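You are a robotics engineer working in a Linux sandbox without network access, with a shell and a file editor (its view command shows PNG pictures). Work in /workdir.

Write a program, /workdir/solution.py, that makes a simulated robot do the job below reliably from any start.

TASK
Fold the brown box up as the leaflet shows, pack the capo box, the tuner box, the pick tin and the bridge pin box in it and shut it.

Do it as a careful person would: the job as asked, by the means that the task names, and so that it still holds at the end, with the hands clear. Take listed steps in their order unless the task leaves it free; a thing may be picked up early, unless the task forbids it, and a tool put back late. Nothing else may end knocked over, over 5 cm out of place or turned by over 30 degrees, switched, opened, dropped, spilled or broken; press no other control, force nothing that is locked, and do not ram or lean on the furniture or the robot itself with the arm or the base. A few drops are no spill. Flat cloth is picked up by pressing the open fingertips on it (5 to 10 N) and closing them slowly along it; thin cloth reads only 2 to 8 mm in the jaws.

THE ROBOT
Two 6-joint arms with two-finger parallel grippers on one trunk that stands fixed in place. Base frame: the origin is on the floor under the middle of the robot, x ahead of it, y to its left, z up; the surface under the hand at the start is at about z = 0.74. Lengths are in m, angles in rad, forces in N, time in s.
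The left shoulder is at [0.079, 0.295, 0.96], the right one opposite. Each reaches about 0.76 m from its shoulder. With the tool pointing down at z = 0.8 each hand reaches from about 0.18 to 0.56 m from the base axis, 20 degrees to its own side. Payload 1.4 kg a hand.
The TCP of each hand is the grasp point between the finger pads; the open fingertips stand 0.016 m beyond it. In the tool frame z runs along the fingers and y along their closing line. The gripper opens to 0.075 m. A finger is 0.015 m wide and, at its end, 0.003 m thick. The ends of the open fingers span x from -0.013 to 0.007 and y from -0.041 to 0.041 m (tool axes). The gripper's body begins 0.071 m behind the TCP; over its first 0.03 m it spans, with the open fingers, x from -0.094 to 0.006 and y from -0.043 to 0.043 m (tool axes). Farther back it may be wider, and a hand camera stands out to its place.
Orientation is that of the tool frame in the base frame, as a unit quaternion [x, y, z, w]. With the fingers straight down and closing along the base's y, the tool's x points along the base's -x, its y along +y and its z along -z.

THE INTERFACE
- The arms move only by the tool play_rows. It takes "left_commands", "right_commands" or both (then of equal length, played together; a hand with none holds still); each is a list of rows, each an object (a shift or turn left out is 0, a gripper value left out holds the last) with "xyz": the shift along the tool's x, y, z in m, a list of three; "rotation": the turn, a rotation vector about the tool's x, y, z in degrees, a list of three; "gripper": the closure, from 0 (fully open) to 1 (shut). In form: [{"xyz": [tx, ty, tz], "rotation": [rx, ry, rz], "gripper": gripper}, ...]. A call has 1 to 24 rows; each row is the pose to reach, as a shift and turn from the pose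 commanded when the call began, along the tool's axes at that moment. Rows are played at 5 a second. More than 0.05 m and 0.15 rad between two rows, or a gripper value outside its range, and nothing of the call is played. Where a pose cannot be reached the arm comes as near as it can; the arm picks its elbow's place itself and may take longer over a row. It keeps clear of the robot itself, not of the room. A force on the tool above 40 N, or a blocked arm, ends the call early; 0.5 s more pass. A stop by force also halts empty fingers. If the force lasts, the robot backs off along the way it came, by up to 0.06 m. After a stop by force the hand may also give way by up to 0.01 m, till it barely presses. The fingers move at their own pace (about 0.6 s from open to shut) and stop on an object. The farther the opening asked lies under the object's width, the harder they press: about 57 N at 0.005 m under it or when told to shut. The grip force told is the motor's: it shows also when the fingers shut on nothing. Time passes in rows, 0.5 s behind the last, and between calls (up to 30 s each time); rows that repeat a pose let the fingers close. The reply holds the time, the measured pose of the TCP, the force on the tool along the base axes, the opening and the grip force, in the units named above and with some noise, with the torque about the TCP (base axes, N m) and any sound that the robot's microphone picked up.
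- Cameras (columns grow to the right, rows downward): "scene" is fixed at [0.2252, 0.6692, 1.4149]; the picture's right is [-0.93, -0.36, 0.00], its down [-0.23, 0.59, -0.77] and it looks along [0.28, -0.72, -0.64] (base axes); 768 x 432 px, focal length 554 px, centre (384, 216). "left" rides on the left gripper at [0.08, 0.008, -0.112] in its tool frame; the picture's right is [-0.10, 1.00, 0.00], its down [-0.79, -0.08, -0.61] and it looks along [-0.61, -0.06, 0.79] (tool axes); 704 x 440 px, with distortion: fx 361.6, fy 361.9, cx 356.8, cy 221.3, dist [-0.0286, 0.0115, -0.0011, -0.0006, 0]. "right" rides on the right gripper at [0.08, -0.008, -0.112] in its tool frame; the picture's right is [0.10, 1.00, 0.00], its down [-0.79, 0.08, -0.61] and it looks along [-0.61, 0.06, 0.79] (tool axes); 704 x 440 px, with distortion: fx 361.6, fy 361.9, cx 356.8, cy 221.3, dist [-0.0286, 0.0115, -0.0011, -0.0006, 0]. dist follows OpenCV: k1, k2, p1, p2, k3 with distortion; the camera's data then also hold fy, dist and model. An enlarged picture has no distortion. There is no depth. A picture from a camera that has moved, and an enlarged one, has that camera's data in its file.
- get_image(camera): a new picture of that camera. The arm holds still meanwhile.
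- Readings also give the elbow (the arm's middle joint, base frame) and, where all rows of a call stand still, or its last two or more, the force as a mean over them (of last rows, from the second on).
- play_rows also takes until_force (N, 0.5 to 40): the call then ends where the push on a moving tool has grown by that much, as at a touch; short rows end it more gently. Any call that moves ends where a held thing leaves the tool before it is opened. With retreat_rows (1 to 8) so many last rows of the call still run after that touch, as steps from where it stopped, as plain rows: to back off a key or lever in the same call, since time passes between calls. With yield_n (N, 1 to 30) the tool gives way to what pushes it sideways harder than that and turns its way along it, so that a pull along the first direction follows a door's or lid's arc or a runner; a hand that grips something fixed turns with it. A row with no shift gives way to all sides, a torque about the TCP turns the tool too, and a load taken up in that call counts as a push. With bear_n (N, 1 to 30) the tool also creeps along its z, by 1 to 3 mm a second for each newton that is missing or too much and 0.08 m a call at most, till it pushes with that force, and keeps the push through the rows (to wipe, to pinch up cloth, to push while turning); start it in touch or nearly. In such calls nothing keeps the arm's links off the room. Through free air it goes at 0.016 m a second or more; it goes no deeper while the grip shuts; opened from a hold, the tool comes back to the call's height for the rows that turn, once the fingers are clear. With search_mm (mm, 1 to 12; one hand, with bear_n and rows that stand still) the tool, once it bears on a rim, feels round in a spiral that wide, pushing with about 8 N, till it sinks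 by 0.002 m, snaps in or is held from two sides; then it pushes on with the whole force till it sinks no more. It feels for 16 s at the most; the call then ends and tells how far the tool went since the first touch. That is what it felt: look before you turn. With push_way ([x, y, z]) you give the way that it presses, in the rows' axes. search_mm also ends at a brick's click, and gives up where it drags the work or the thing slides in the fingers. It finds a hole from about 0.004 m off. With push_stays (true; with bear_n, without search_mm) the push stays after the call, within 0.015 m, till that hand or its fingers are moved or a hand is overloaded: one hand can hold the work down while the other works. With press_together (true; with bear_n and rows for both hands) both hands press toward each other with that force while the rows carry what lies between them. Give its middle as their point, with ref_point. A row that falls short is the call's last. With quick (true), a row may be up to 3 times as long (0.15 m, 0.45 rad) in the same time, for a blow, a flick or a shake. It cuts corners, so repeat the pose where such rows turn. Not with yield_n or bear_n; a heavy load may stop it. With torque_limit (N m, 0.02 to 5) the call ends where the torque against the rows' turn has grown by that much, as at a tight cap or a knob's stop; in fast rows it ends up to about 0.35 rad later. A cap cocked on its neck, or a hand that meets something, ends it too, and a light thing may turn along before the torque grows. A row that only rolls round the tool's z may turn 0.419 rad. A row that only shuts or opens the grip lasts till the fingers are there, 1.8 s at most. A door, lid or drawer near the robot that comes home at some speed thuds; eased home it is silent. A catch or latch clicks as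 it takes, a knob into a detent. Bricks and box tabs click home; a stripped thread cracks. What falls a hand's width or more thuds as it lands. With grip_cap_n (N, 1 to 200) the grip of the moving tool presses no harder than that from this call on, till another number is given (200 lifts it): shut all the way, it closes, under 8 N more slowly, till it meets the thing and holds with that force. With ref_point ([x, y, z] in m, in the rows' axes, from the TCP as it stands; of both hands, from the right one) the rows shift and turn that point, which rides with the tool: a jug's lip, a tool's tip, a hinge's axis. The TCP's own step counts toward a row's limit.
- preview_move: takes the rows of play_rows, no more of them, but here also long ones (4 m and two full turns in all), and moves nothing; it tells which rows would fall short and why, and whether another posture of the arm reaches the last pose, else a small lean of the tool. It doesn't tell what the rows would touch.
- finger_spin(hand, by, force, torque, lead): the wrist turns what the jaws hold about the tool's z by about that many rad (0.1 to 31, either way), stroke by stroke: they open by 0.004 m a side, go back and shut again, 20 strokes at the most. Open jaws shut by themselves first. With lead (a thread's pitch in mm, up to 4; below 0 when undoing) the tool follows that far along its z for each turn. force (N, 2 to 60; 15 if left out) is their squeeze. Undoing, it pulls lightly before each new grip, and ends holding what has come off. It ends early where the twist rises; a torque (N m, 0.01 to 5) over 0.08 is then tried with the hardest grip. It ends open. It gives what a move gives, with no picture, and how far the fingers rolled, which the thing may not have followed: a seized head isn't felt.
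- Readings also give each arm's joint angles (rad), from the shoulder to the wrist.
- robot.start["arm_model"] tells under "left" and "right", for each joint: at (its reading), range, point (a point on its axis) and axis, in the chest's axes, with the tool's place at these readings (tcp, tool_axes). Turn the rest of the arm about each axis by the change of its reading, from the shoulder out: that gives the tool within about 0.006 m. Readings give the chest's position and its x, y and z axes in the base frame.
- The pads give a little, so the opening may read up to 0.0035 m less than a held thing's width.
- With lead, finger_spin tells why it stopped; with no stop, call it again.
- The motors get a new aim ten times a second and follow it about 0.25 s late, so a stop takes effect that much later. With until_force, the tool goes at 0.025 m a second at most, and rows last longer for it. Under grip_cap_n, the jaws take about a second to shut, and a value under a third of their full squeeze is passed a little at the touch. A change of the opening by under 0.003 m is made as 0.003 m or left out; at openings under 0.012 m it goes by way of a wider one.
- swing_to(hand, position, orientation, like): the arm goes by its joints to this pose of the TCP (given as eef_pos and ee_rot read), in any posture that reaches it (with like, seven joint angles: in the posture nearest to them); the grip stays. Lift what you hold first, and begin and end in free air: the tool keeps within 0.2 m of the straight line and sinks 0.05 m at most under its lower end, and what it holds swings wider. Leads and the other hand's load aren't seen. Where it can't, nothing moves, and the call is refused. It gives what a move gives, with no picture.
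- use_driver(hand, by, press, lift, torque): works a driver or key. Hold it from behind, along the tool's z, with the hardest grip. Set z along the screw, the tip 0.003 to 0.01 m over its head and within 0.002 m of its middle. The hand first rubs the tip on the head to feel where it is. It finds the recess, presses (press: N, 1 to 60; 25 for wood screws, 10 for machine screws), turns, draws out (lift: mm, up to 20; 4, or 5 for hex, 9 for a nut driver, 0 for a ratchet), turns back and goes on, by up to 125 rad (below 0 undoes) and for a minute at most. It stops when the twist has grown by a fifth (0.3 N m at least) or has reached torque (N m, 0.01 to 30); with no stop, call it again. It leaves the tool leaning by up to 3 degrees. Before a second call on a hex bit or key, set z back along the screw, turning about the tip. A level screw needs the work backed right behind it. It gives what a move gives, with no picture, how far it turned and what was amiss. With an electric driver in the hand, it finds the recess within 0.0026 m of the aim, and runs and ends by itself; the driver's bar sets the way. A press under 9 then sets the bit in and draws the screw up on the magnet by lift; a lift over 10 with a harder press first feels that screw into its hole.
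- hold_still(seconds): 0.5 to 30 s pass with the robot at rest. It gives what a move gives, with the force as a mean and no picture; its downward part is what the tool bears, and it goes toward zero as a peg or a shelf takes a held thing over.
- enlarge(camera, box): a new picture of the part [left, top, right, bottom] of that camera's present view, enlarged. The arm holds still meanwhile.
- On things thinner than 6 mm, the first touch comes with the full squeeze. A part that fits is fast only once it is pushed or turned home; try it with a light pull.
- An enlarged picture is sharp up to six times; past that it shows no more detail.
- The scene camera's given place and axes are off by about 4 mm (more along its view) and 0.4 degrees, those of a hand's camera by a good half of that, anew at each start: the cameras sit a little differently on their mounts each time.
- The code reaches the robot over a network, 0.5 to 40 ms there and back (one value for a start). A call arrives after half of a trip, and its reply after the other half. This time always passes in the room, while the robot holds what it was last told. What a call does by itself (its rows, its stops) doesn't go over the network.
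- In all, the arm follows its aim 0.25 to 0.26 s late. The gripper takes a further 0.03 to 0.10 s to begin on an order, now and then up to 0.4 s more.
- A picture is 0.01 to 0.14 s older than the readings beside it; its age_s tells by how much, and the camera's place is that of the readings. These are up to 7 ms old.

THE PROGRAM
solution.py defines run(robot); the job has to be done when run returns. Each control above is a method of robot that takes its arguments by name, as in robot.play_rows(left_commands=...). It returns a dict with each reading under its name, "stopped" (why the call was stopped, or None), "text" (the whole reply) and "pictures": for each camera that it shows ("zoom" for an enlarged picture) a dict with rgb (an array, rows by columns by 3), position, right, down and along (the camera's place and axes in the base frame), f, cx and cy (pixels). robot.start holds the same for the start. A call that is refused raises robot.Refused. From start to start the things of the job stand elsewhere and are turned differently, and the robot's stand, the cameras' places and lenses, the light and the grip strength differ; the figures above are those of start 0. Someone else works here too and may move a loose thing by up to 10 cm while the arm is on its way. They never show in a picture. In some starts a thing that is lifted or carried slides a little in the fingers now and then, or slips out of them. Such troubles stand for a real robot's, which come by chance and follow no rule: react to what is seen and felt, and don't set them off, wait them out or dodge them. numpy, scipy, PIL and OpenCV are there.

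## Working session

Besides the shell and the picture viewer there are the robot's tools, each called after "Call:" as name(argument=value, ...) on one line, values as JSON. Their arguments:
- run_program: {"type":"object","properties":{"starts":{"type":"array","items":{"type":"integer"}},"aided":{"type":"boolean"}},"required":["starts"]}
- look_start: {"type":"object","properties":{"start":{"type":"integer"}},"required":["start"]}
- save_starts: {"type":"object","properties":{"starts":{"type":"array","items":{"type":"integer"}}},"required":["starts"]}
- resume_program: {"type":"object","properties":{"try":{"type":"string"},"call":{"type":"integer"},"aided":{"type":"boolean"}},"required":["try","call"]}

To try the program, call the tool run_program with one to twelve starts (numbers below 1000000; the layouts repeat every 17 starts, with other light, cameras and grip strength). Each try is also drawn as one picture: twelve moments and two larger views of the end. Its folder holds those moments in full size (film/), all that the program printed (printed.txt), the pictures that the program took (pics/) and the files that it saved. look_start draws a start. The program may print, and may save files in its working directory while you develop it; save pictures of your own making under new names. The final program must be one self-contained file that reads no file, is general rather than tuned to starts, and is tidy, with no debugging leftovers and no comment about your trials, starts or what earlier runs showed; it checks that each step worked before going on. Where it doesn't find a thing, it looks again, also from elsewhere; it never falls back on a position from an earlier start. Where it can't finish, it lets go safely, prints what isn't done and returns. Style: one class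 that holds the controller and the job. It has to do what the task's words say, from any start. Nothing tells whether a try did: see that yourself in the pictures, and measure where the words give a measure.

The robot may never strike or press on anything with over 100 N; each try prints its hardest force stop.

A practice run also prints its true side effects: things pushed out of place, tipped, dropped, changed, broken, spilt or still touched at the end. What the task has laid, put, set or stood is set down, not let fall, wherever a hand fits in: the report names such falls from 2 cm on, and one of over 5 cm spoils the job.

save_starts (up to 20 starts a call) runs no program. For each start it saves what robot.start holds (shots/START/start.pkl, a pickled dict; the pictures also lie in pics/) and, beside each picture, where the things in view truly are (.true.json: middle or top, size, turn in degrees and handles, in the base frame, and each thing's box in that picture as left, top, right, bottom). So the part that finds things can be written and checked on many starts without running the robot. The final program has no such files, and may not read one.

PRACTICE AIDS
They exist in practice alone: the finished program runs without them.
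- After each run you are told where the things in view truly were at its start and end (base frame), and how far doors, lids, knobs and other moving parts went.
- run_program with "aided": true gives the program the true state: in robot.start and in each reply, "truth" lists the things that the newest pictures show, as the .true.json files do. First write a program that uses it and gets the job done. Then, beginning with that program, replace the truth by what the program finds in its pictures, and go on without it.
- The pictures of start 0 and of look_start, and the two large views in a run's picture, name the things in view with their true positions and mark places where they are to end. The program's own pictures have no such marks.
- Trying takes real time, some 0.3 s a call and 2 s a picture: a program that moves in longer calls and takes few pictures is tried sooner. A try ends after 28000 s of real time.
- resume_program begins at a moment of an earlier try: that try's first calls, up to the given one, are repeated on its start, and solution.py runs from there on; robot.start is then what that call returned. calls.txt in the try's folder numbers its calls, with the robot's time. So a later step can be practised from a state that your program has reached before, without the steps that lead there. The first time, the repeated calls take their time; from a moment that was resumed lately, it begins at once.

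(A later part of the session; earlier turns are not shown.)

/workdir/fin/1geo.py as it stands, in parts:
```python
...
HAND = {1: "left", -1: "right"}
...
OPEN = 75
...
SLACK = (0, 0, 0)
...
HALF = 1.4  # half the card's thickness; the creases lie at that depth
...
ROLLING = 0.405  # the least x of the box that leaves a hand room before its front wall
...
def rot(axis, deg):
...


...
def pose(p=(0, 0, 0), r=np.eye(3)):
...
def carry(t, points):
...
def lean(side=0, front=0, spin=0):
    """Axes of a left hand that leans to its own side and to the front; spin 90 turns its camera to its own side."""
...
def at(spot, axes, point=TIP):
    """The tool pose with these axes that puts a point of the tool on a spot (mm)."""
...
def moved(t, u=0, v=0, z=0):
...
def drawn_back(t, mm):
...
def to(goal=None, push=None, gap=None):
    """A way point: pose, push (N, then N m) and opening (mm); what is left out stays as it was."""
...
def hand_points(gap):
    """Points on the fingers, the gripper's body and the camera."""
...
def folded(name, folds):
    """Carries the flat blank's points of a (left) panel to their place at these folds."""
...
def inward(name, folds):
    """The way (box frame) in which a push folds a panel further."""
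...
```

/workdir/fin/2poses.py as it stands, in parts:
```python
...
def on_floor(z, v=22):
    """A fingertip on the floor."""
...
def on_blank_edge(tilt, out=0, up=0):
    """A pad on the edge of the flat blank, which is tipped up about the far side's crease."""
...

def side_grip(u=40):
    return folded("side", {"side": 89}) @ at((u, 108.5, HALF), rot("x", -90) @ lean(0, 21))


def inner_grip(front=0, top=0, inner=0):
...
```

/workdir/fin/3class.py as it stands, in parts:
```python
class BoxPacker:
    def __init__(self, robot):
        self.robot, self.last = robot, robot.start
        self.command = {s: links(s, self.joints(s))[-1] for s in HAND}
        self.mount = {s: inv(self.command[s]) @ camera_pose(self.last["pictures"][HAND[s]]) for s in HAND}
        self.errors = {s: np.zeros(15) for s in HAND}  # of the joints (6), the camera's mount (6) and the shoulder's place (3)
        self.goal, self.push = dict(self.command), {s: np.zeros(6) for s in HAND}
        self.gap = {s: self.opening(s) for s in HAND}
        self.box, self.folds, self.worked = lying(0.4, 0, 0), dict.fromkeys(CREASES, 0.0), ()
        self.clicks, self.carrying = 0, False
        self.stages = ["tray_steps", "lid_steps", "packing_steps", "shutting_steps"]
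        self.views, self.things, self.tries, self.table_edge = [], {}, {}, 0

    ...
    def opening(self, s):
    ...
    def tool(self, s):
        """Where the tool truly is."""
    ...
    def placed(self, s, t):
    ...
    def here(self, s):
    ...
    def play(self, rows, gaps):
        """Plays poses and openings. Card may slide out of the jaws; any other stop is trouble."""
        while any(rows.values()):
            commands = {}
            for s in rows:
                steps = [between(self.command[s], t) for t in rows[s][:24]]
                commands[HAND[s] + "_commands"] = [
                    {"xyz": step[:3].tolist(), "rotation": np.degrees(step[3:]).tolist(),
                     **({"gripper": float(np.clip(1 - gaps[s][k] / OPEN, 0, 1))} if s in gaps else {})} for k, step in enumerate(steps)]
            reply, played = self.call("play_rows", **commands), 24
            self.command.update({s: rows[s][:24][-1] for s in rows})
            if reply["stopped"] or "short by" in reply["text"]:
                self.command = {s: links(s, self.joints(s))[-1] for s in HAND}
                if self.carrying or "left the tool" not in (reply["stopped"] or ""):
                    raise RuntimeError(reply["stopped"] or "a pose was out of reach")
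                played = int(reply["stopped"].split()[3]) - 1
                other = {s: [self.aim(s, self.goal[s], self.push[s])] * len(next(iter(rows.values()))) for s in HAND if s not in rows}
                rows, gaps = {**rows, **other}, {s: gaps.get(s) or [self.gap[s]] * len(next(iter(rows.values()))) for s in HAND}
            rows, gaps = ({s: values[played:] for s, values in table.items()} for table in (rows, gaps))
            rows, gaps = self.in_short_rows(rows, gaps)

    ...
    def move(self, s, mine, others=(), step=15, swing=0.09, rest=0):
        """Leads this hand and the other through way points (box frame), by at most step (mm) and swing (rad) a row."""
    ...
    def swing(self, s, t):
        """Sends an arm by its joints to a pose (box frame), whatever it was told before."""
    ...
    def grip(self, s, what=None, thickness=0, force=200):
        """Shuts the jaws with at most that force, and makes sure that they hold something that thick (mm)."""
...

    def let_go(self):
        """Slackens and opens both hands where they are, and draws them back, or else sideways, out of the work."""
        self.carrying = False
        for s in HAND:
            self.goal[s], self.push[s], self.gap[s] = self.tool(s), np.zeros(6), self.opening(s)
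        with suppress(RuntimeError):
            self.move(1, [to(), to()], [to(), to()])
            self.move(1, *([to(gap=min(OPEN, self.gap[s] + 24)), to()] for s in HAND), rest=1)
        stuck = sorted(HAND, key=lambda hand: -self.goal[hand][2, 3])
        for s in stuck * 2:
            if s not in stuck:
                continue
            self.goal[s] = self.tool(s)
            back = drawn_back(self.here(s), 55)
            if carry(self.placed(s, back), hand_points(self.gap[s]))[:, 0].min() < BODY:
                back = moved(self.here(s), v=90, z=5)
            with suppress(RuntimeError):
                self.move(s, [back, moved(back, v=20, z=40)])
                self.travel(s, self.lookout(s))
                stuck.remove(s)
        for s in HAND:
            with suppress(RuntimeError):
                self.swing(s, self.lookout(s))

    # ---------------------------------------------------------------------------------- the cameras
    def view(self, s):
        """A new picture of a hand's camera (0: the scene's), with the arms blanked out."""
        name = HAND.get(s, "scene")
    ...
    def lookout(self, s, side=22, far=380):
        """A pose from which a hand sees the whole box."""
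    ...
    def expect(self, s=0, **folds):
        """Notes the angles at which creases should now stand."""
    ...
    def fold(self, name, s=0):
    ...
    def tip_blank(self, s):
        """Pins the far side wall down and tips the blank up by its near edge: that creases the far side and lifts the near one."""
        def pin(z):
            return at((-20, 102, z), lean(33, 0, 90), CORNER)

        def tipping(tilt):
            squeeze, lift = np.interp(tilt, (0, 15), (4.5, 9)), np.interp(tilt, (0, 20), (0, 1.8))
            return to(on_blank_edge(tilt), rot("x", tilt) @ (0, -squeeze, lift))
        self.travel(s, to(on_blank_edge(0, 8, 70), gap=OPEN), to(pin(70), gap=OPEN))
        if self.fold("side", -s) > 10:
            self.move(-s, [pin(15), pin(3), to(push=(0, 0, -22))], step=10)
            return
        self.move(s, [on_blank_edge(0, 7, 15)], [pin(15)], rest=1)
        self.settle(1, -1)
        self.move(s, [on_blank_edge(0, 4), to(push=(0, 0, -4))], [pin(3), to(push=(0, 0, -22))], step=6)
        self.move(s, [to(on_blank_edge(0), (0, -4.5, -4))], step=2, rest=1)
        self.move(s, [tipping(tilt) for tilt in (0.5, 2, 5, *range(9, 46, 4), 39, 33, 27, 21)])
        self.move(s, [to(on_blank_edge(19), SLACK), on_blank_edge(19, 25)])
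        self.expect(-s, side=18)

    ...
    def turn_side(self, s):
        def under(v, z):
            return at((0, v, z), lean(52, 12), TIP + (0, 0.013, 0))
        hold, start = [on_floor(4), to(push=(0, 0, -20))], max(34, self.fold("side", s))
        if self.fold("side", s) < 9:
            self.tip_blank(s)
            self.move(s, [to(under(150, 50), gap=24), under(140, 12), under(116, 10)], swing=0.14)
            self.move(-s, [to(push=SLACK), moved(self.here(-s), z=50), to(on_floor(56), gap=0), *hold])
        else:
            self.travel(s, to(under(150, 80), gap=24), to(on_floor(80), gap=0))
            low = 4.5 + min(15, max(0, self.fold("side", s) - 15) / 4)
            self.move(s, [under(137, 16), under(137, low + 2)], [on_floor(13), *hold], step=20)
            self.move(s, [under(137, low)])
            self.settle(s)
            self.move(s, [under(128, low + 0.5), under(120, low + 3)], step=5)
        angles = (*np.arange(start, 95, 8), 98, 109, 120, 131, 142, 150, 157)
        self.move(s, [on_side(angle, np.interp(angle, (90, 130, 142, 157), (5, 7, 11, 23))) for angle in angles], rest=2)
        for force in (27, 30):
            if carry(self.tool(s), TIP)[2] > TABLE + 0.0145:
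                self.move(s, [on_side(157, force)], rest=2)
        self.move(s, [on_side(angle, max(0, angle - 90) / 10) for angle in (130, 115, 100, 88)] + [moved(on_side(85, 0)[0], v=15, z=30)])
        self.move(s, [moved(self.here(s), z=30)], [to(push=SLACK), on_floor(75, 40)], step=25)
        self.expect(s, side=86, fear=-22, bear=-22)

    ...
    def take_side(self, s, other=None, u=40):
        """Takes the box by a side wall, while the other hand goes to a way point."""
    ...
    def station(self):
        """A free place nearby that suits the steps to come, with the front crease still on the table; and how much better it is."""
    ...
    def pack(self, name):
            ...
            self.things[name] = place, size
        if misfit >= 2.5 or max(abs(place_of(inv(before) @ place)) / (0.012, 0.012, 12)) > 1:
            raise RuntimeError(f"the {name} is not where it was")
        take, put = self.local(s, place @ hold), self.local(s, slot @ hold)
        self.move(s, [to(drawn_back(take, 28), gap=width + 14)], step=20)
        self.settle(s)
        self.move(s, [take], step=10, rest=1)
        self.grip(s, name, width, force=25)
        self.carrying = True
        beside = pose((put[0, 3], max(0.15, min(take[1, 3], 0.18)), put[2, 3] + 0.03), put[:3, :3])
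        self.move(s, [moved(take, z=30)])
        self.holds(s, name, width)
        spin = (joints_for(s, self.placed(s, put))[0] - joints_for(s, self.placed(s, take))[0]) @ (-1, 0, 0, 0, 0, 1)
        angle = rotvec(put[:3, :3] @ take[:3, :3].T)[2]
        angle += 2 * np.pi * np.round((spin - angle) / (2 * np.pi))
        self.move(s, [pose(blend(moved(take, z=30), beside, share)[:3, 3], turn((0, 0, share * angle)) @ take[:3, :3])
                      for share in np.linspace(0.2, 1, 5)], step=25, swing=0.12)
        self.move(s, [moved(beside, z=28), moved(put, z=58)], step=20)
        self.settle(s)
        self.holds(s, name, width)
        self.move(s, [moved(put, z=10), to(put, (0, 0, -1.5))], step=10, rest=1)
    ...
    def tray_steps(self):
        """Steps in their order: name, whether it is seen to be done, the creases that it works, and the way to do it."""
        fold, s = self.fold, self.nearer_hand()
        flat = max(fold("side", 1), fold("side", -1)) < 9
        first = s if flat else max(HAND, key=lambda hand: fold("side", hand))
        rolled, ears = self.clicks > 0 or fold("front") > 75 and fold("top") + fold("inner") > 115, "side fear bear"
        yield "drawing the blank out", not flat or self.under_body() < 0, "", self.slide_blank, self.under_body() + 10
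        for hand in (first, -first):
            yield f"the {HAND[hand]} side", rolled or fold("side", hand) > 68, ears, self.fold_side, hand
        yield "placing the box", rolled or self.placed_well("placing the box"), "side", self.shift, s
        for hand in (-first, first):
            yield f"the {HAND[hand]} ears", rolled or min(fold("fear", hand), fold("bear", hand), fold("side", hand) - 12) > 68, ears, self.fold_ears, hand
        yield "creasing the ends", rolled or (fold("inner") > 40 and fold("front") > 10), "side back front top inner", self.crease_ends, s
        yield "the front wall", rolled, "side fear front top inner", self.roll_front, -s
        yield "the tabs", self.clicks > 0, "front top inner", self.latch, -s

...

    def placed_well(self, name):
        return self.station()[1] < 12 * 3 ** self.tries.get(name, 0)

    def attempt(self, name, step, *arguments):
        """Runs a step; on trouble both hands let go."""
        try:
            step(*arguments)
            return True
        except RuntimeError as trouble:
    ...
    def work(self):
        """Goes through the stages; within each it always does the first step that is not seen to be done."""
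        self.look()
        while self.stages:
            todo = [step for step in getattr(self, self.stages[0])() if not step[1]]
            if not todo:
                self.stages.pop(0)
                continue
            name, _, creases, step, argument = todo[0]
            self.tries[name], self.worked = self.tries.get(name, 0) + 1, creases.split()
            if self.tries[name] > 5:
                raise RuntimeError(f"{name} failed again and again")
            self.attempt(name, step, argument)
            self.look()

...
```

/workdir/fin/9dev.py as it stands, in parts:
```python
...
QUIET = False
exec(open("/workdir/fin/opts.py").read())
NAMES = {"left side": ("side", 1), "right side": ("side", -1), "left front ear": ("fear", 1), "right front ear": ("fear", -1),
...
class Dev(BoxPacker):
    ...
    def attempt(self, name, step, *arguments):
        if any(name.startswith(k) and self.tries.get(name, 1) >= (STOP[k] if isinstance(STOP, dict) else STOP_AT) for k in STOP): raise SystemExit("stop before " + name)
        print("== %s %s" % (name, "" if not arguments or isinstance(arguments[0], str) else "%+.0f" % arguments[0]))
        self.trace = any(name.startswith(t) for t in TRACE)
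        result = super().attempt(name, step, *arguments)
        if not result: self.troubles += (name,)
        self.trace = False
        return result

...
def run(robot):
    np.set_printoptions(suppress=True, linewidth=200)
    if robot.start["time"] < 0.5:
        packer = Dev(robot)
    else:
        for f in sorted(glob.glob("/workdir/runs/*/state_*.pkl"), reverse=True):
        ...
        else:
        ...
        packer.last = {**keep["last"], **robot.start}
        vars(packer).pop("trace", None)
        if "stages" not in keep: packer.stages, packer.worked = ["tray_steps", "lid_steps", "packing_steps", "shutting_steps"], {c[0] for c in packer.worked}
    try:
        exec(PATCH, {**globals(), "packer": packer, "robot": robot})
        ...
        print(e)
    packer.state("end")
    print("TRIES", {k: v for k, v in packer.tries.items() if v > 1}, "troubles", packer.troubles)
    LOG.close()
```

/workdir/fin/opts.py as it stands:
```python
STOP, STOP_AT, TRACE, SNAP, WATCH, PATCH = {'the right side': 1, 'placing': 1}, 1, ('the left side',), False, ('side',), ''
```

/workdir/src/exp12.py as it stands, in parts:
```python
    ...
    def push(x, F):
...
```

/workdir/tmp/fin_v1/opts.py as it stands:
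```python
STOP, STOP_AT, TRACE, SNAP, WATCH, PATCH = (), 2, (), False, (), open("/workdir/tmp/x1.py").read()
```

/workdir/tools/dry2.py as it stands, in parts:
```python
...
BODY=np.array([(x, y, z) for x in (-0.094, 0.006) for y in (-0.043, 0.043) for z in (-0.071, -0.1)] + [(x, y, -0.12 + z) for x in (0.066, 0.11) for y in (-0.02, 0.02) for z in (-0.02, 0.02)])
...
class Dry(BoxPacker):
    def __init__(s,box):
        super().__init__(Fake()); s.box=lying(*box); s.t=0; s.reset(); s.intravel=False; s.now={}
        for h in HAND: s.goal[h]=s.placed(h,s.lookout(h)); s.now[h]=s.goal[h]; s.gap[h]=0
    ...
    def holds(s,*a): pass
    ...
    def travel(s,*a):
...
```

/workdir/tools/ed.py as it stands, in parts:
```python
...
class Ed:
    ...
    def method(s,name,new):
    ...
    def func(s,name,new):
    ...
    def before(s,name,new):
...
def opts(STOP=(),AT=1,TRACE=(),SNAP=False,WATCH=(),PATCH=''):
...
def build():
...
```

Call:
resume_program(try="086_start8", call=50, aided=true)

```text
start 8: the program ran to its end; ended at 142 s after 25 calls; force stops 0; side effects: none; picture: runs/090_start8/film.png
truly, at the start (base frame, m): brown box middle [0.301, 0.048, 0.741], turned -100.0 degrees; capo box middle [0.296, 0.251, 0.749], turned 150.0 degrees; brown box inside top [0.302, 0.048, 0.743], turned -100.0 degrees; tuner box middle [0.324, -0.208, 0.749], turned -77.0 degrees; pick tin middle [0.354, 0.349, 0.748], turned 167.0 degrees; bridge pin box middle [0.409, -0.165, 0.748], turned 94.0 degrees; brown box right side middle [0.281, -0.059, 0.741], turned to 0.0 degrees (shut 90.0, open 0.0); brown box right front ear middle [0.189, -0.042, 0.741], turned to -0.0 degrees (shut 90.0, open 0.0); brown box right back ear middle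 [0.371, -0.075, 0.741], turned to 0.0 degrees (shut 90.0, open 0.0); brown box front wall middle [0.211, 0.065, 0.741], turned to -0.0 degrees (shut 90.0, open 0.0); brown box wall top middle [0.185, 0.069, 0.741], turned to -0.0 degrees (shut 90.0, open 0.0); brown box back wall middle [0.391, 0.032, 0.741], turned to -0.0 degrees (shut 90.0, open 0.0); brown box left side middle [0.32, 0.156, 0.741], turned to 0.0 degrees (shut 90.0, open 0.0); brown box inner wall middle [0.16, 0.074, 0.741], turned to -0.0 degrees (shut 90.0, open 0.0); brown box left back ear middle [0.41, 0.139, 0.741], turned to 0.0 degrees (shut 90.0, open 0.0); brown box right lid wing middle [0.461, -0.081, 0.741], turned to 0.0 degrees (shut 90.0, open 0.0)
truly, at the end (base frame, m): brown box middle [0.354, 0.052, 0.741], turned -103.0 degrees; capo box middle [0.296, 0.251, 0.749], turned 150.0 degrees; brown box inside top [0.355, 0.051, 0.743], turned -103.0 degrees; tuner box middle [0.324, -0.208, 0.749], turned -77.0 degrees; pick tin middle [0.354, 0.349, 0.748], turned 167.0 degrees; bridge pin box middle [0.409, -0.165, 0.748], turned 94.0 degrees; brown box left front ear middle [0.291, 0.173, 0.764], turned to -35.0 degrees (shut 90.0, open 0.0); brown box left side middle [0.374, 0.137, 0.764], turned to 88.3 degrees (shut 90.0, open 0.0); brown box right side middle [0.329, -0.054, 0.746], turned to 11.7 degrees (shut 90.0, open 0.0); brown box right front ear middle [0.237, -0.032, 0.746], turned to 0.3 degrees (shut 90.0, open 0.0); brown box right back ear middle [0.418, -0.075, 0.747], turned to 1.2 degrees (shut 90.0, open 0.0); brown box left back ear middle [0.461, 0.131, 0.763], turned to -35.0 degrees (shut 90.0, open 0.0); brown box front wall middle [0.264, 0.073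, 0.742], turned to 0.4 degrees (shut 90.0, open 0.0); brown box wall top middle [0.239, 0.079, 0.742], turned to -0.0 degrees (shut 90.0, open 0.0); brown box inner wall middle [0.214, 0.084, 0.742], turned to 0.0 degrees (shut 90.0, open 0.0); power plug middle [0.36, -0.291, 0.746], turned -90.0 degrees
truly, parts that move: brown box right side turns from 90 (shut) to 0 (open) degrees: 0 at the start, 0 to 22.3 on the way, 11.7 at the end; brown box right front ear turns from 90 (shut) to 0 (open) degrees: -0 at the start, -0 to 0.3 on the way, 0.3 at the end; brown box right back ear turns from 90 (shut) to 0 (open) degrees: 0 at the start, 0 to 1.3 on the way, 1.2 at the end; brown box front wall turns from 90 (shut) to 0 (open) degrees: -0 at the start, -0 to 1.8 on the way, 0.4 at the end; brown box wall top turns from 90 (shut) to 0 (open) degrees: -0 at the start, -0 to -0 on the way, -0 at the end; brown box back wall turns from 90 (shut) to 0 (open) degrees: -0 at the start, -0 to 5.2 on the way, 0 at the end; brown box left side turns from 90 (shut) to 0 (open) degrees: 0 at the start, 0 to 158.8 on the way, 88.3 at the end; brown box inner wall turns from 90 (shut) to 0 (open) degrees: -0 at the start, -0 to -0 on the way, 0 at the end
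state 089_start8/state_50_86.40.pkl
  look[50] t=90 box 349 58 -12 off -4 5 1 
== the left side +1
  travel:746 c54 t=93 box 353 53 z742 yaw -13 tilt 0 
         l tip [-18. 101.  76.] err [-3.  1.  1.] gap 74.6 | r tip [-19. 102.  73.] err [1. 4. 0.] gap 74.6
  tip_blank:937 c55 t=94 box 353 53 z742 yaw -13 tilt 0 
         l tip [-14. 101.  23.] err [0. 1. 4.] gap 74.6 | r tip [-20. 100.  20.] err [0. 2. 2.] gap 74.6
  tip_blank:939 c61 t=101 box 353 53 z741 yaw -13 tilt 0 
         l tip [-13.  99.   7.] err [2. 2. 3.] gap 74.6 | r tip [-27. 104.   2.] err [-7.  7. -4.] gap 74.6
  tip_blank:940 c62 t=103 box 353 53 z741 yaw -13 tilt 0 
         l tip [-16.  93.   4.] err [-1.  1. -0.] gap 75.0 | r tip [-27. 104.   2.] err [-7.  7. -4.] gap 74.6
  tip_blank:941 c63 t=108 box 351 47 z774 yaw -13 tilt 22 Rside=22 Lside=4
         l tip [-16.  74.  83.] err [-2. -4.  4.] gap 75.0 | r tip [-27. 104.   2.] err [-7.  7. -4.] gap 74.6
  tip_blank:942 c64 t=110 box 353 53 z750 yaw -13 tilt 5 Rside=6
         l tip [-15. 103.  79.] err [-0. -1. -1.] gap 74.6 | r tip [-26. 104.   2.] err [-6.  7. -4.] gap 74.6
  turn_side:960 c65 t=113 box 353 53 z750 yaw -13 tilt 5 Rside=5
         l tip [ -7. 110.  18.] err [-4.  2. -2.] gap 23.6 | r tip [-26. 104.   2.] err [-6.  7. -4.] gap 74.6
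  turn_side:961 c67 t=123 box 354 52 z741 yaw -13 tilt 0 Lside=23 Rside=12
         l tip [ -4. 107.  15.] err [-2. -1. -5.] gap 23.8 | r tip [-5. 28.  0.] err [-5.  6. -4.] gap 0.0
  turn_side:970 c69 t=130 box 354 52 z741 yaw -13 tilt 0 Lside=150 Rside=12
         l tip [-5. 51. 17.] err [-4.  3. -3.] gap 19.0 | r tip [-5. 28. -0.] err [-5.  6. -4.] gap 0.0
  turn_side:973 c70 t=131 box 354 52 z741 yaw -13 tilt 0 Lside=159 Rside=12
         l tip [-5. 49. 14.] err [-4.  1. -6.] gap 19.0 | r tip [-5. 28. -0.] err [-5.  6. -4.] gap 0.0
  turn_side:974 c71 t=135 box 354 52 z741 yaw -13 tilt 0 Lside=88 Rside=12
         l tip [-0. 99. 64.] err [ 1. -1. -3.] gap 13.6 | r tip [-5. 28. -0.] err [-5.  6. -4.] gap 0.0
  turn_side:975 c72 t=138 box 354 52 z741 yaw -13 tilt 0 Lside=88 Rside=12
         l tip [-4. 99. 91.] err [-3. -1. -6.] gap 13.6 | r tip [ 1. 39. 75.] err [ 1. -1.  0.] gap 0.0
  look[72] t=142 box 349 56 -13 off -5 4 0 Lside=91(88) Rside=10 Lfear=-35 Lbear=-35
stop before the right side
end c75 t=142 box 354 52 z741 yaw -13 tilt 0 Lside=88 Rside=12
TRIES {} troubles ()
```

```bash
cd /workdir && cat > tmp/e4.py <<'EOF'
import sys; sys.path.insert(0,'/workdir/tools'); from ed import *
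opts({'creasing':2,'the front':1},1,('creasing',),True,('side','front','top','inner','back','fear'),''); build()
EOF
python3 tmp/e4.py
```

```text
(no output)
```

Call:
resume_program(try="086_start8", call=127, aided=true)

```text
start 8: the program ran to its end; ended at 288 s after 27 calls; force stops 0; side effects: none; picture: runs/091_start8/film.png
truly, at the start (base frame, m): brown box middle [0.301, 0.048, 0.741], turned -100.0 degrees; capo box middle [0.296, 0.251, 0.749], turned 150.0 degrees; brown box inside top [0.302, 0.048, 0.743], turned -100.0 degrees; tuner box middle [0.324, -0.208, 0.749], turned -77.0 degrees; pick tin middle [0.354, 0.349, 0.748], turned 167.0 degrees; bridge pin box middle [0.409, -0.165, 0.748], turned 94.0 degrees; brown box right side middle [0.281, -0.059, 0.741], turned to 0.0 degrees (shut 90.0, open 0.0); brown box right front ear middle [0.189, -0.042, 0.741], turned to -0.0 degrees (shut 90.0, open 0.0); brown box right back ear middle [0.371, -0.075, 0.741], turned to 0.0 degrees (shut 90.0, open 0.0); brown box front wall middle [0.211, 0.065, 0.741], turned to -0.0 degrees (shut 90.0, open 0.0); brown box wall top middle [0.185, 0.069, 0.741], turned to -0.0 degrees (shut 90.0, open 0.0); brown box back wall middle [0.391, 0.032, 0.741], turned to -0.0 degrees (shut 90.0, open 0.0); brown box left side middle [0.32, 0.156, 0.741], turned to 0.0 degrees (shut 90.0, open 0.0); brown box inner wall middle [0.16, 0.074, 0.741], turned to -0.0 degrees (shut 90.0, open 0.0); brown box left back ear middle [0.41, 0.139, 0.741], turned to 0.0 degrees (shut 90.0, open 0.0); brown box right lid wing middle [0.461, -0.081, 0.741], turned to 0.0 degrees (shut 90.0, open 0.0)
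truly, at the end (base frame, m): brown box middle [0.407, 0.033, 0.741], turned -97.0 degrees; capo box middle [0.296, 0.251, 0.749], turned 150.0 degrees; brown box inside top [0.409, 0.033, 0.743], turned -97.0 degrees; tuner box middle [0.324, -0.208, 0.749], turned -77.0 degrees; pick tin middle [0.354, 0.349, 0.748], turned 167.0 degrees; bridge pin box middle [0.409, -0.165, 0.748], turned 94.0 degrees; brown box right side middle [0.397, -0.053, 0.764], turned to 89.7 degrees (shut 90.0, open 0.0); brown box left front ear middle [0.344, 0.104, 0.769], turned to 78.0 degrees (shut 90.0, open 0.0); brown box left side middle [0.418, 0.123, 0.764], turned to 79.1 degrees (shut 90.0, open 0.0); brown box right front ear middle [0.332, -0.017, 0.764], turned to 84.6 degrees (shut 90.0, open 0.0); brown box right back ear middle [0.466, -0.036, 0.764], turned to 88.2 degrees (shut 90.0, open 0.0); brown box left back ear middle [0.484, 0.09, 0.768], turned to 81.2 degrees (shut 90.0, open 0.0); brown box inner wall middle [0.281, 0.048, 0.772], turned to 61.3 degrees (shut 90.0, open 0.0); brown box front wall middle [0.316, 0.044, 0.746], turned to 10.3 degrees (shut 90.0, open 0.0); brown box wall top middle [0.291, 0.047, 0.75], turned to 1.2 degrees (shut 90.0, open 0.0); power plug middle [0.36, -0.291, 0.746], turned -90.0 degrees
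truly, parts that move: brown box right side turns from 90 (shut) to 0 (open) degrees: 0 at the start, 0 to 160.4 on the way, 89.7 at the end; brown box right front ear turns from 90 (shut) to 0 (open) degrees: -0 at the start, -77.2 to 165.5 on the way, 84.6 at the end; brown box right back ear turns from 90 (shut) to 0 (open) degrees: 0 at the start, -74.1 to 172 on the way, 88.2 at the end; brown box front wall turns from 90 (shut) to 0 (open) degrees: -0 at the start, -6.6 to 32.4 on the way, 10.3 at the end; brown box wall top turns from 90 (shut) to 0 (open) degrees: -0 at the start, -0.8 to 6.5 on the way, 1.2 at the end; brown box back wall turns from 90 (shut) to 0 (open) degrees: -0 at the start, -0.8 to 44.9 on the way, 14.4 at the end; brown box left side turns from 90 (shut) to 0 (open) degrees: 0 at the start, 0 to 138.5 on the way, 79.1 at the end; brown box inner wall turns from 90 (shut) to 0 (open) degrees: -0 at the start, -0.9 to 120.8 on the way, 61.3 at the end
ds +1
  travel:746 c131 t=256 box 389 34 z741 yaw -7 tilt 0 Lside=79 Lfear=78 Rfear=85 Rside=92
         l tip [14. 91. 85.] err [-3.  3.  1.] gap 40.1 | r tip [-186.  123.  225.] err [-2. -2. -3.] gap 60.2
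  take_side:997 c132 t=257 box 389 34 z741 yaw -7 tilt 0 Lside=79 Lfear=78 Rfear=85 Rside=92
         l tip [33. 87. 22.] err [-7. -0. -1.] gap 40.1 | r tip [-185.  123.  227.] err [-1. -2. -1.] gap 60.2
  crease_ends:1008 c135 t=261 box 333 42 z870 yaw -13 tilt 32 Lside=77 Lfear=78 back=4 Rfear=84
         l tip [-24.  85. 147.] err [ 7. -2.  2.] gap 2.0 | r tip [-206.  126.  227.] err [-1. -2. -1.] gap 60.2
  crease_ends:1010 c137 t=262 box 334 48 z871 yaw -13 tilt 32 Lside=78 Rfear=84 Lfear=78 back=4
         l tip [-25.  89. 147.] err [6. 2. 2.] gap 2.0 | r tip [-198.   53.  217.] err [-1.  7. -5.] gap 60.2
  crease_ends:1013 c140 t=266 box 323 46 z791 yaw -8 tilt 45 Lside=88 front=3 Rfear=84 back=45 Lfear=78
         l tip [-43.  88.  39.] err [10.  1.  1.] gap 2.2 | r tip [-188.   49.  161.] err [3. 3. 3.] gap 2.4
  crease_ends:1015 c142 t=270 box 401 35 z743 yaw -9 tilt 2 Lside=89 Rfear=84 inner=85 top=6 front=-7 Lfear=78 back=16 Rside=92
         l tip [32. 87. 24.] err [-8.  0.  1.] gap 2.2 | r tip [-133.   46.   32.] err [-10.   0.   8.] gap 2.4
  crease_ends:1017 c144 t=274 box 401 35 z743 yaw -9 tilt 1 Rfear=84 Lside=89 inner=121 front=-6 top=5 Rside=92 Lfear=78 back=16
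         l tip [31. 87. 22.] err [-9.  0. -1.] gap 2.2 | r tip [-114.   47.   25.] err [-3.  1.  4.] gap 2.4
  crease_ends:1018 c146 t=279 box 407 31 z745 yaw -6 tilt 2 Lside=88 Rfear=85 inner=84 top=6 front=32 Rside=90 Lfear=83 back=15
         l tip [33. 87. 23.] err [-7.  0. -1.] gap 2.2 | r tip [-92.  53.  60.] err [-9.  7. -4.] gap 2.4
  crease_ends:1021 c148 t=282 box 407 33 z743 yaw -7 tilt 1 Lside=88 Rfear=85 inner=61 Lfear=78 back=14 front=10 Rside=90
         l tip [34. 88. 22.] err [-6.  1. -1.] gap 2.0 | r tip [-117.   64.   90.] err [-3. -1. -5.] gap 40.1
  crease_ends:1022 c150 t=285 box 407 33 z741 yaw -7 tilt 0 Lside=79 Lfear=78 Rfear=85 inner=61 back=14 Rside=90 front=10
         l tip [21. 88. 84.] err [ 4. -0. -0.] gap 39.9 | r tip [-117.   96.  121.] err [-3.  1. -4.] gap 40.1
  look[151] t=288 box 402 38 -6 off -5 5 1 front=7(10) top=11(1) inner=57(61) back=11 Lside=87(79) Rside=95(90)
stop before creasing the ends
end c154 t=288 box 407 33 z741 yaw -7 tilt 0 Rside=90 Lfear=78 Lside=79 Rfear=85 inner=61 front=10
TRIES {'creasing the ends': 2} troubles ()
```

```bash
cd /workdir && cat > tmp/e5.py <<'EOF'
import sys; sys.path.insert(0,'/workdir/tools'); from ed import *
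C.sub('''        self.clicks, self.carrying = 0, False
''','''        self.clicks, self.lifted = 0, {}  # lifted: where a hand can set down what it carries
''')
C.sub('''self.views, self.things, self.tries, self.table_edge = [], {}, {}, 0''','''self.views, self.things, self.tries, self.table_edge = [], {}, [], 0''')
C.sub('if self.carrying or "left','if self.lifted or "left')
C.method('let_go','''    def let_go(self):
        """Slackens both hands; each then sets down what it carries, opens, and draws back, or else sideways, out of the work."""
        lifted, self.lifted = self.lifted, {}
        for s in HAND:
            self.goal[s], self.push[s], self.gap[s] = self.tool(s), np.zeros(6), self.opening(s)
        with suppress(RuntimeError):
            self.move(1, [to(), to()], [to(), to()])
        stuck = sorted(HAND, key=lambda hand: (hand in lifted, -self.goal[hand][2, 3]))
        for s in stuck * 2:
            if s not in stuck:
                continue
            with suppress(RuntimeError):
                if s in lifted and self.opening(s) > 1:
                    place = lifted.pop(s)
                    self.move(s, [moved(place, z=1000 * max(0, (self.here(s) - place)[2, 3])), place], rest=1)
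            self.goal[s] = self.tool(s)
            back = drawn_back(self.here(s), 55)
            if carry(self.placed(s, back), hand_points(self.gap[s] + 24))[:, 0].min() < BODY:
                back = moved(self.here(s), v=90, z=5)
            with suppress(RuntimeError):
                self.move(s, [to(gap=min(OPEN, self.gap[s] + 24)), to(), to(), back, moved(back, v=20, z=40)])
                self.travel(s, self.lookout(s))
                stuck.remove(s)
        for s in HAND:
            with suppress(RuntimeError):
                self.swing(s, self.lookout(s))
''')
C.sub('''        self.travel(s, to(on_blank_edge(0, 8, 70), gap=OPEN), to(pin(70), gap=OPEN))
        if self.fold("side", -s) > 10:
''','''        if self.fold("side", -s) > 55:
            self.take_side(-s, to(on_blank_edge(0, 8, 70), gap=OPEN), 0)
            self.move(-s, [side_grip(0, 9)], swing=0.04)
            return
        self.travel(s, to(on_blank_edge(0, 8, 70), gap=OPEN), to(pin(70), gap=OPEN))
        if self.fold("side", -s) > 10:
''')
P.func('side_grip','''def side_grip(u=40, tilt=0):
    """Jaws across the upright side wall; tilt tips the box up about that wall's foot."""
    return folded("side", {"side": 89 - tilt}) @ at((u, 108.5, HALF), rot("x", -90) @ lean(0, 21))
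''')
C.sub('''        if self.fold("side", s) < 9:
            self.tip_blank(s)''','''        if self.fold("side", s) < (20 if self.again() else 9):
            self.tip_blank(s)''')
C.sub('''self.move(-s, [to(push=SLACK), moved(self.here(-s), z=50), to(on_floor(56), gap=0), *hold])''',
 '''self.move(-s, [to(None, SLACK, max(40, self.gap[-s])), to(), moved(self.here(-s), z=50), to(on_floor(56), gap=0), *hold])''')
C.sub('''        self.expect(s, side=86, fear=-22, bear=-22)''','''        self.expect(s, side=88, **{ear: -30 for ear in ("fear", "bear") if self.fold(ear, s) < 30})''')
C.method('crease_ends','''    def arch(self, s):
        """Lifts the box by a side wall, so that the other hand gets at the flat front end; creases the back wall against the table."""
        def arched(pitch, back=0):
            """The floor with its front raised and the back wall folded, drawn nearer, while the tuck's end rests on the table."""
            hinge, nearer = np.array([69, 0, HALF]) / 1000, 2 * pitch + (1000 * self.box[0, 3] - 382) * min(1, pitch / 32)
            return moved(pose(hinge, rot("y", pitch)) @ pose(-hinge), u=-nearer, z=207 * np.sin(np.radians(pitch - back)))
        self.take_side(s, to(moved(drawn_back(arched(32) @ inner_grip(), 10), v=75), gap=60))
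        self.box[0, 3], self.lifted = max(self.box[0, 3], ROLLING), {s: side_grip()}
        self.move(s, [arched(pitch) @ side_grip() for pitch in (10, 20, 32)], step=20, rest=1)
        self.holds(s, "side wall", 2.8)
        self.move(-s, [drawn_back(arched(32) @ inner_grip(), mm) for mm in (10, 0)], step=30, swing=0.14)
        self.grip(-s, "inner wall", 2.8)
        arch = [arched(34, 14), arched(41, 32), arched(48, 48)]
        self.move(-s, [to(t @ inner_grip(), (1, 0, 1.5)) for t in arch], [to(t @ side_grip(), (-1, 0, -4)) for t in arch], step=12, rest=1)
        lower = [(arched(pitch, pitch), top, inner) for pitch, top, inner in ((38, 11, 13), (25, 12, 35), (12, 13, 57), (0, 13, 72))]
        self.move(-s, [to(t @ inner_grip(0, top, inner), (0, 0, -2, 0, 0.3)) for t, top, inner in lower],
                  [to(t @ side_grip(), SLACK) for t, _, _ in lower], step=12)
        self.lifted = {}

    def crease_ends(self, s):
        """This hand holds a side wall; the other takes the inner wall by its faces, and creases it and the front wall."""
        front, top, inner = (self.fold(name) for name in ("front", "top", "inner"))
        if front + top + inner < 35:
            self.arch(s)
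            self.expect(back=13)
        else:
            standing = inner_grip(front, top, max(inner, 65 - front - top))
            self.take_side(s, to(drawn_back(standing, 50), gap=44))
            self.move(-s, [standing], step=20)
            self.grip(-s, "inner wall", 2.8)
        self.move(-s, [to(inner_grip(0, 12, inner), (0, 0, -8, 0, 0.2)) for inner in (80, 92, 108)], [to(push=(0, 0, -12))], rest=1)
        self.move(-s, [to(inner_grip(0, 6, 72), (0, 0, -2, 0, 0.05))]
                  + [to(inner_grip(front, 3, 61 - front / 7), 4.5 * inward("front", {"front": front})) for front in (5, 15, 30, 45, 58, 70)], rest=1)
        end = inner_grip(33, 2, 58)
        self.move(-s, [to(end, SLACK), to(gap=40), to(), drawn_back(end, 50)])
        self.move(s, [to(push=SLACK), to(gap=40), to(), drawn_back(side_grip(), 65)], [moved(self.here(-s), v=30, z=30)], step=20)
        self.expect(front=25, inner=59)
''')
C.sub('''        self.carrying = True
''','''        self.lifted = {s: take}
''')
C.sub('''        self.holds(s, name, width)
        self.move(s, [moved(put, z=10)''','''        self.lifted = {s: put}
        self.holds(s, name, width)
        self.move(s, [moved(put, z=10)''')
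C.sub('''        self.carrying = False
        self.move(s, [to(push=SLACK), to(gap=width + 6)''','''        self.lifted = {}
        self.move(s, [to(push=SLACK), to(gap=width + 6)''')
C.sub('''            yield f"the {HAND[hand]} side", rolled or fold("side", hand) > 68, ears, self.fold_side, hand''',
'''            name = f"the {HAND[hand]} side"  # a wall that went far enough has bent its ears back
            firm = abs(fold("fear", hand)) + abs(fold("bear", hand)) > 36 or self.tries.count(name) > 1
            yield name, rolled or firm and fold("side", hand) > 68, ears, self.fold_side, hand''')
C.sub('fold("inner") > 40 and fold("front") > 10','fold("inner") > 40 and fold("front") > 13')
C.method('placed_well','''    def placed_well(self, name):
        """Whether another place would be little better; the more so if the box has just been placed."""
        return self.station()[1] < (120 if name in self.tries[-1:] else 40 if name in self.tries else 12)

    def again(self):
        """Whether the present step has been tried before."""
        return self.tries[-1] in self.tries[:-1]
''')
C.sub('''            self.tries[name], self.worked = self.tries.get(name, 0) + 1, creases.split()
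            if self.tries[name] > 5:
                raise RuntimeError(f"{name} failed again and again")
''','''            if self.tries.count(name) > 5:
                raise RuntimeError(f"{name} failed again and again")
            self.tries.append(name)
            self.worked = creases.split()
''')
D.sub('self.tries.get(name, 1) >=','max(1, self.tries.count(name)) >=')
D.sub('{k: v for k, v in packer.tries.items() if v > 1}','{k: packer.tries.count(k) for k in packer.tries if packer.tries.count(k) > 1}')
D.sub('''        vars(packer).pop("trace", None)
''','''        vars(packer).pop("trace", None)
        if isinstance(packer.tries, dict): packer.tries, packer.lifted = [k for k, v in packer.tries.items() for _ in range(v)], {}
''')
opts({'the front':1},1,('creasing',),False,('side','front','top','inner','back'),''); build()
EOF
python3 tmp/e5.py; sed -i 's/s.t=0; s.reset()/s.t=0; s.tries=["x"]; s.reset()/' tools/dry2.py; python3 tools/dry2.py one 0.40 0.03 3 crease_ends;  python3 tools/dry2.py one 0.40 -0.03 -3 crease_ends
```

```text
crease_ends t=37 reach 0.184 arch:1016 1 [0.43 0.69 1.26 1.35 1.47 0.48]; j6 1.054 crease_ends:1039 -1; arms 0.023 crease_ends:1039; plate 0.018 crease_ends:1039 -1; hit 0.081 take_side:1004 1 ('floor', 0); low 0.082 take_side:1004 1;
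crease_ends t=36 reach 0.028 arch:1021 1 [0.53 1.24 0.82 1.51 1.35 0.44]; j6 1.043 crease_ends:1039 -1; arms 0.022 crease_ends:1039; plate 0.014 arch:1023 -1; hit 0.081 take_side:1004 1 ('floor', 0); low 0.082 take_side:1004 1;
```

Call:
resume_program(try="086_start8", call=142, aided=true)

```text
start 8: the program ran to its end; ended at 314 s after 16 calls; force stops 0; side effects: none; picture: runs/092_start8/film.png
truly, at the start (base frame, m): brown box middle [0.301, 0.048, 0.741], turned -100.0 degrees; capo box middle [0.296, 0.251, 0.749], turned 150.0 degrees; brown box inside top [0.302, 0.048, 0.743], turned -100.0 degrees; tuner box middle [0.324, -0.208, 0.749], turned -77.0 degrees; pick tin middle [0.354, 0.349, 0.748], turned 167.0 degrees; bridge pin box middle [0.409, -0.165, 0.748], turned 94.0 degrees; brown box right side middle [0.281, -0.059, 0.741], turned to 0.0 degrees (shut 90.0, open 0.0); brown box right front ear middle [0.189, -0.042, 0.741], turned to -0.0 degrees (shut 90.0, open 0.0); brown box right back ear middle [0.371, -0.075, 0.741], turned to 0.0 degrees (shut 90.0, open 0.0); brown box front wall middle [0.211, 0.065, 0.741], turned to -0.0 degrees (shut 90.0, open 0.0); brown box wall top middle [0.185, 0.069, 0.741], turned to -0.0 degrees (shut 90.0, open 0.0); brown box back wall middle [0.391, 0.032, 0.741], turned to -0.0 degrees (shut 90.0, open 0.0); brown box left side middle [0.32, 0.156, 0.741], turned to 0.0 degrees (shut 90.0, open 0.0); brown box inner wall middle [0.16, 0.074, 0.741], turned to -0.0 degrees (shut 90.0, open 0.0); brown box left back ear middle [0.41, 0.139, 0.741], turned to 0.0 degrees (shut 90.0, open 0.0); brown box right lid wing middle [0.461, -0.081, 0.741], turned to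 0.0 degrees (shut 90.0, open 0.0)
truly, at the end (base frame, m): brown box middle [0.41, 0.031, 0.741], turned -97.0 degrees; capo box middle [0.296, 0.251, 0.749], turned 150.0 degrees; brown box inside top [0.411, 0.031, 0.743], turned -97.0 degrees; tuner box middle [0.324, -0.208, 0.749], turned -77.0 degrees; pick tin middle [0.354, 0.349, 0.748], turned 167.0 degrees; bridge pin box middle [0.409, -0.165, 0.748], turned 94.0 degrees; brown box right side middle [0.4, -0.055, 0.764], turned to 88.4 degrees (shut 90.0, open 0.0); brown box left front ear middle [0.346, 0.102, 0.769], turned to 78.1 degrees (shut 90.0, open 0.0); brown box left side middle [0.42, 0.122, 0.764], turned to 79.1 degrees (shut 90.0, open 0.0); brown box right front ear middle [0.335, -0.019, 0.765], turned to 84.6 degrees (shut 90.0, open 0.0); brown box inner wall middle [0.298, 0.044, 0.789], turned to 63.3 degrees (shut 90.0, open 0.0); brown box right back ear middle [0.469, -0.038, 0.765], turned to 88.2 degrees (shut 90.0, open 0.0); brown box left back ear middle [0.486, 0.089, 0.768], turned to 81.2 degrees (shut 90.0, open 0.0); brown box wall top middle [0.299, 0.044, 0.766], turned to 1.4 degrees (shut 90.0, open 0.0); brown box front wall middle [0.321, 0.041, 0.753], turned to 29.6 degrees (shut 90.0, open 0.0); power plug middle [0.36, -0.291, 0.746], turned -90.0 degrees
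truly, parts that move: brown box right side turns from 90 (shut) to 0 (open) degrees: 0 at the start, 0 to 92 on the way, 88.4 at the end; brown box right front ear turns from 90 (shut) to 0 (open) degrees: -0 at the start, -0 to 87.6 on the way, 84.6 at the end; brown box right back ear turns from 90 (shut) to 0 (open) degrees: 0 at the start, 0 to 89.1 on the way, 88.2 at the end; brown box front wall turns from 90 (shut) to 0 (open) degrees: -0 at the start, -7 to 67.3 on the way, 29.6 at the end; brown box wall top turns from 90 (shut) to 0 (open) degrees: -0 at the start, -0.8 to 8 on the way, 1.4 at the end; brown box back wall turns from 90 (shut) to 0 (open) degrees: -0 at the start, -0.8 to 44.7 on the way, 12.9 at the end; brown box left side turns from 90 (shut) to 0 (open) degrees: 0 at the start, 0 to 89.8 on the way, 79.1 at the end; brown box inner wall turns from 90 (shut) to 0 (open) degrees: -0 at the start, -0.9 to 121.1 on the way, 63.3 at the end
state 091_start8/state_151_285.40.pkl
  look[151] t=288 box 402 39 -6 off -6 5 1 front=5(9) top=10(1) inner=58(61) back=9 Lside=86(79) Rside=95(90)
== creasing the ends +1
  travel:747 c155 t=291 box 408 34 z741 yaw -7 tilt 0 Lside=79 inner=61 front=9 back=13 Rside=90
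         l tip [12. 91. 83.] err [-4.  3. -1.] gap 40.3 | r tip [-143.   67.   70.] err [-4.  3. -2.] gap 43.7
  take_side:1005 c156 t=292 box 408 34 z741 yaw -7 tilt 0 Lside=79 inner=61 back=13 front=9
         l tip [31. 87. 20.] err [-9. -0. -3.] gap 40.3 | r tip [-143.   66.   70.] err [-3.  2. -2.] gap 43.7
  crease_ends:1036 c158 t=294 box 408 31 z742 yaw -7 tilt 0 Lside=89 inner=61 front=8 back=13 Rside=90
         l tip [37. 85. 22.] err [-3. -2. -1.] gap 2.0 | r tip [-133.   52.   23.] err [-6.  6. -4.] gap 43.7
  crease_ends:1038 c160 t=299 box 407 32 z741 yaw -8 tilt 0 Lside=89 inner=117 top=3 Rside=90 back=13
         l tip [36. 86. 20.] err [-4. -1. -3.] gap 2.0 | r tip [-112.   48.   16.] err [-2.  2. -5.] gap 2.0
  crease_ends:1039 c162 t=305 box 410 31 z743 yaw -6 tilt 1 Lside=88 inner=53 top=2 front=67 Rside=88 back=13
         l tip [37. 86. 20.] err [-3. -1. -3.] gap 2.0 | r tip [-73.  49.  65.] err [ 2.  3. -2.] gap 2.2
  crease_ends:1042 c163 t=309 box 410 31 z742 yaw -6 tilt 0 Lside=88 inner=63 back=13 front=30 Rside=88
         l tip [38. 86. 21.] err [-2. -0. -3.] gap 2.0 | r tip [-112.   66.   91.] err [-3.  2. -6.] gap 40.1
  crease_ends:1043 c164 t=312 box 410 31 z741 yaw -7 tilt 0 Lside=79 inner=63 back=13 front=30 Rside=88
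         l tip [25. 89. 81.] err [ 9.  1. -3.] gap 39.8 | r tip [-113.   97.  123.] err [-4.  2. -4.] gap 40.1
  look[164] t=314 box 407 37 -6 off -3 6 1 front=28 top=19(1) inner=48(63) back=7 Lside=86(79) Rside=93(88)
stop before the front wall
end c167 t=314 box 410 31 z741 yaw -7 tilt 0 Rside=88 Lside=79 inner=63 front=30
TRIES {'creasing the ends': 2} troubles ()
```

```bash
cd /workdir && cat > tmp/e6.py <<'EOF'
import sys; sys.path.insert(0,'/workdir/tools'); from ed import *
C.sub('(fold("inner") > 40 and fold("front") > 13)','(fold("top") + fold("inner") > 45 and fold("front") > 13)')
opts(); open('/workdir/fin/opts.py','a').write('QUIET=True\n'); build()
EOF
python3 tmp/e6.py
```

```text
(no output)
```

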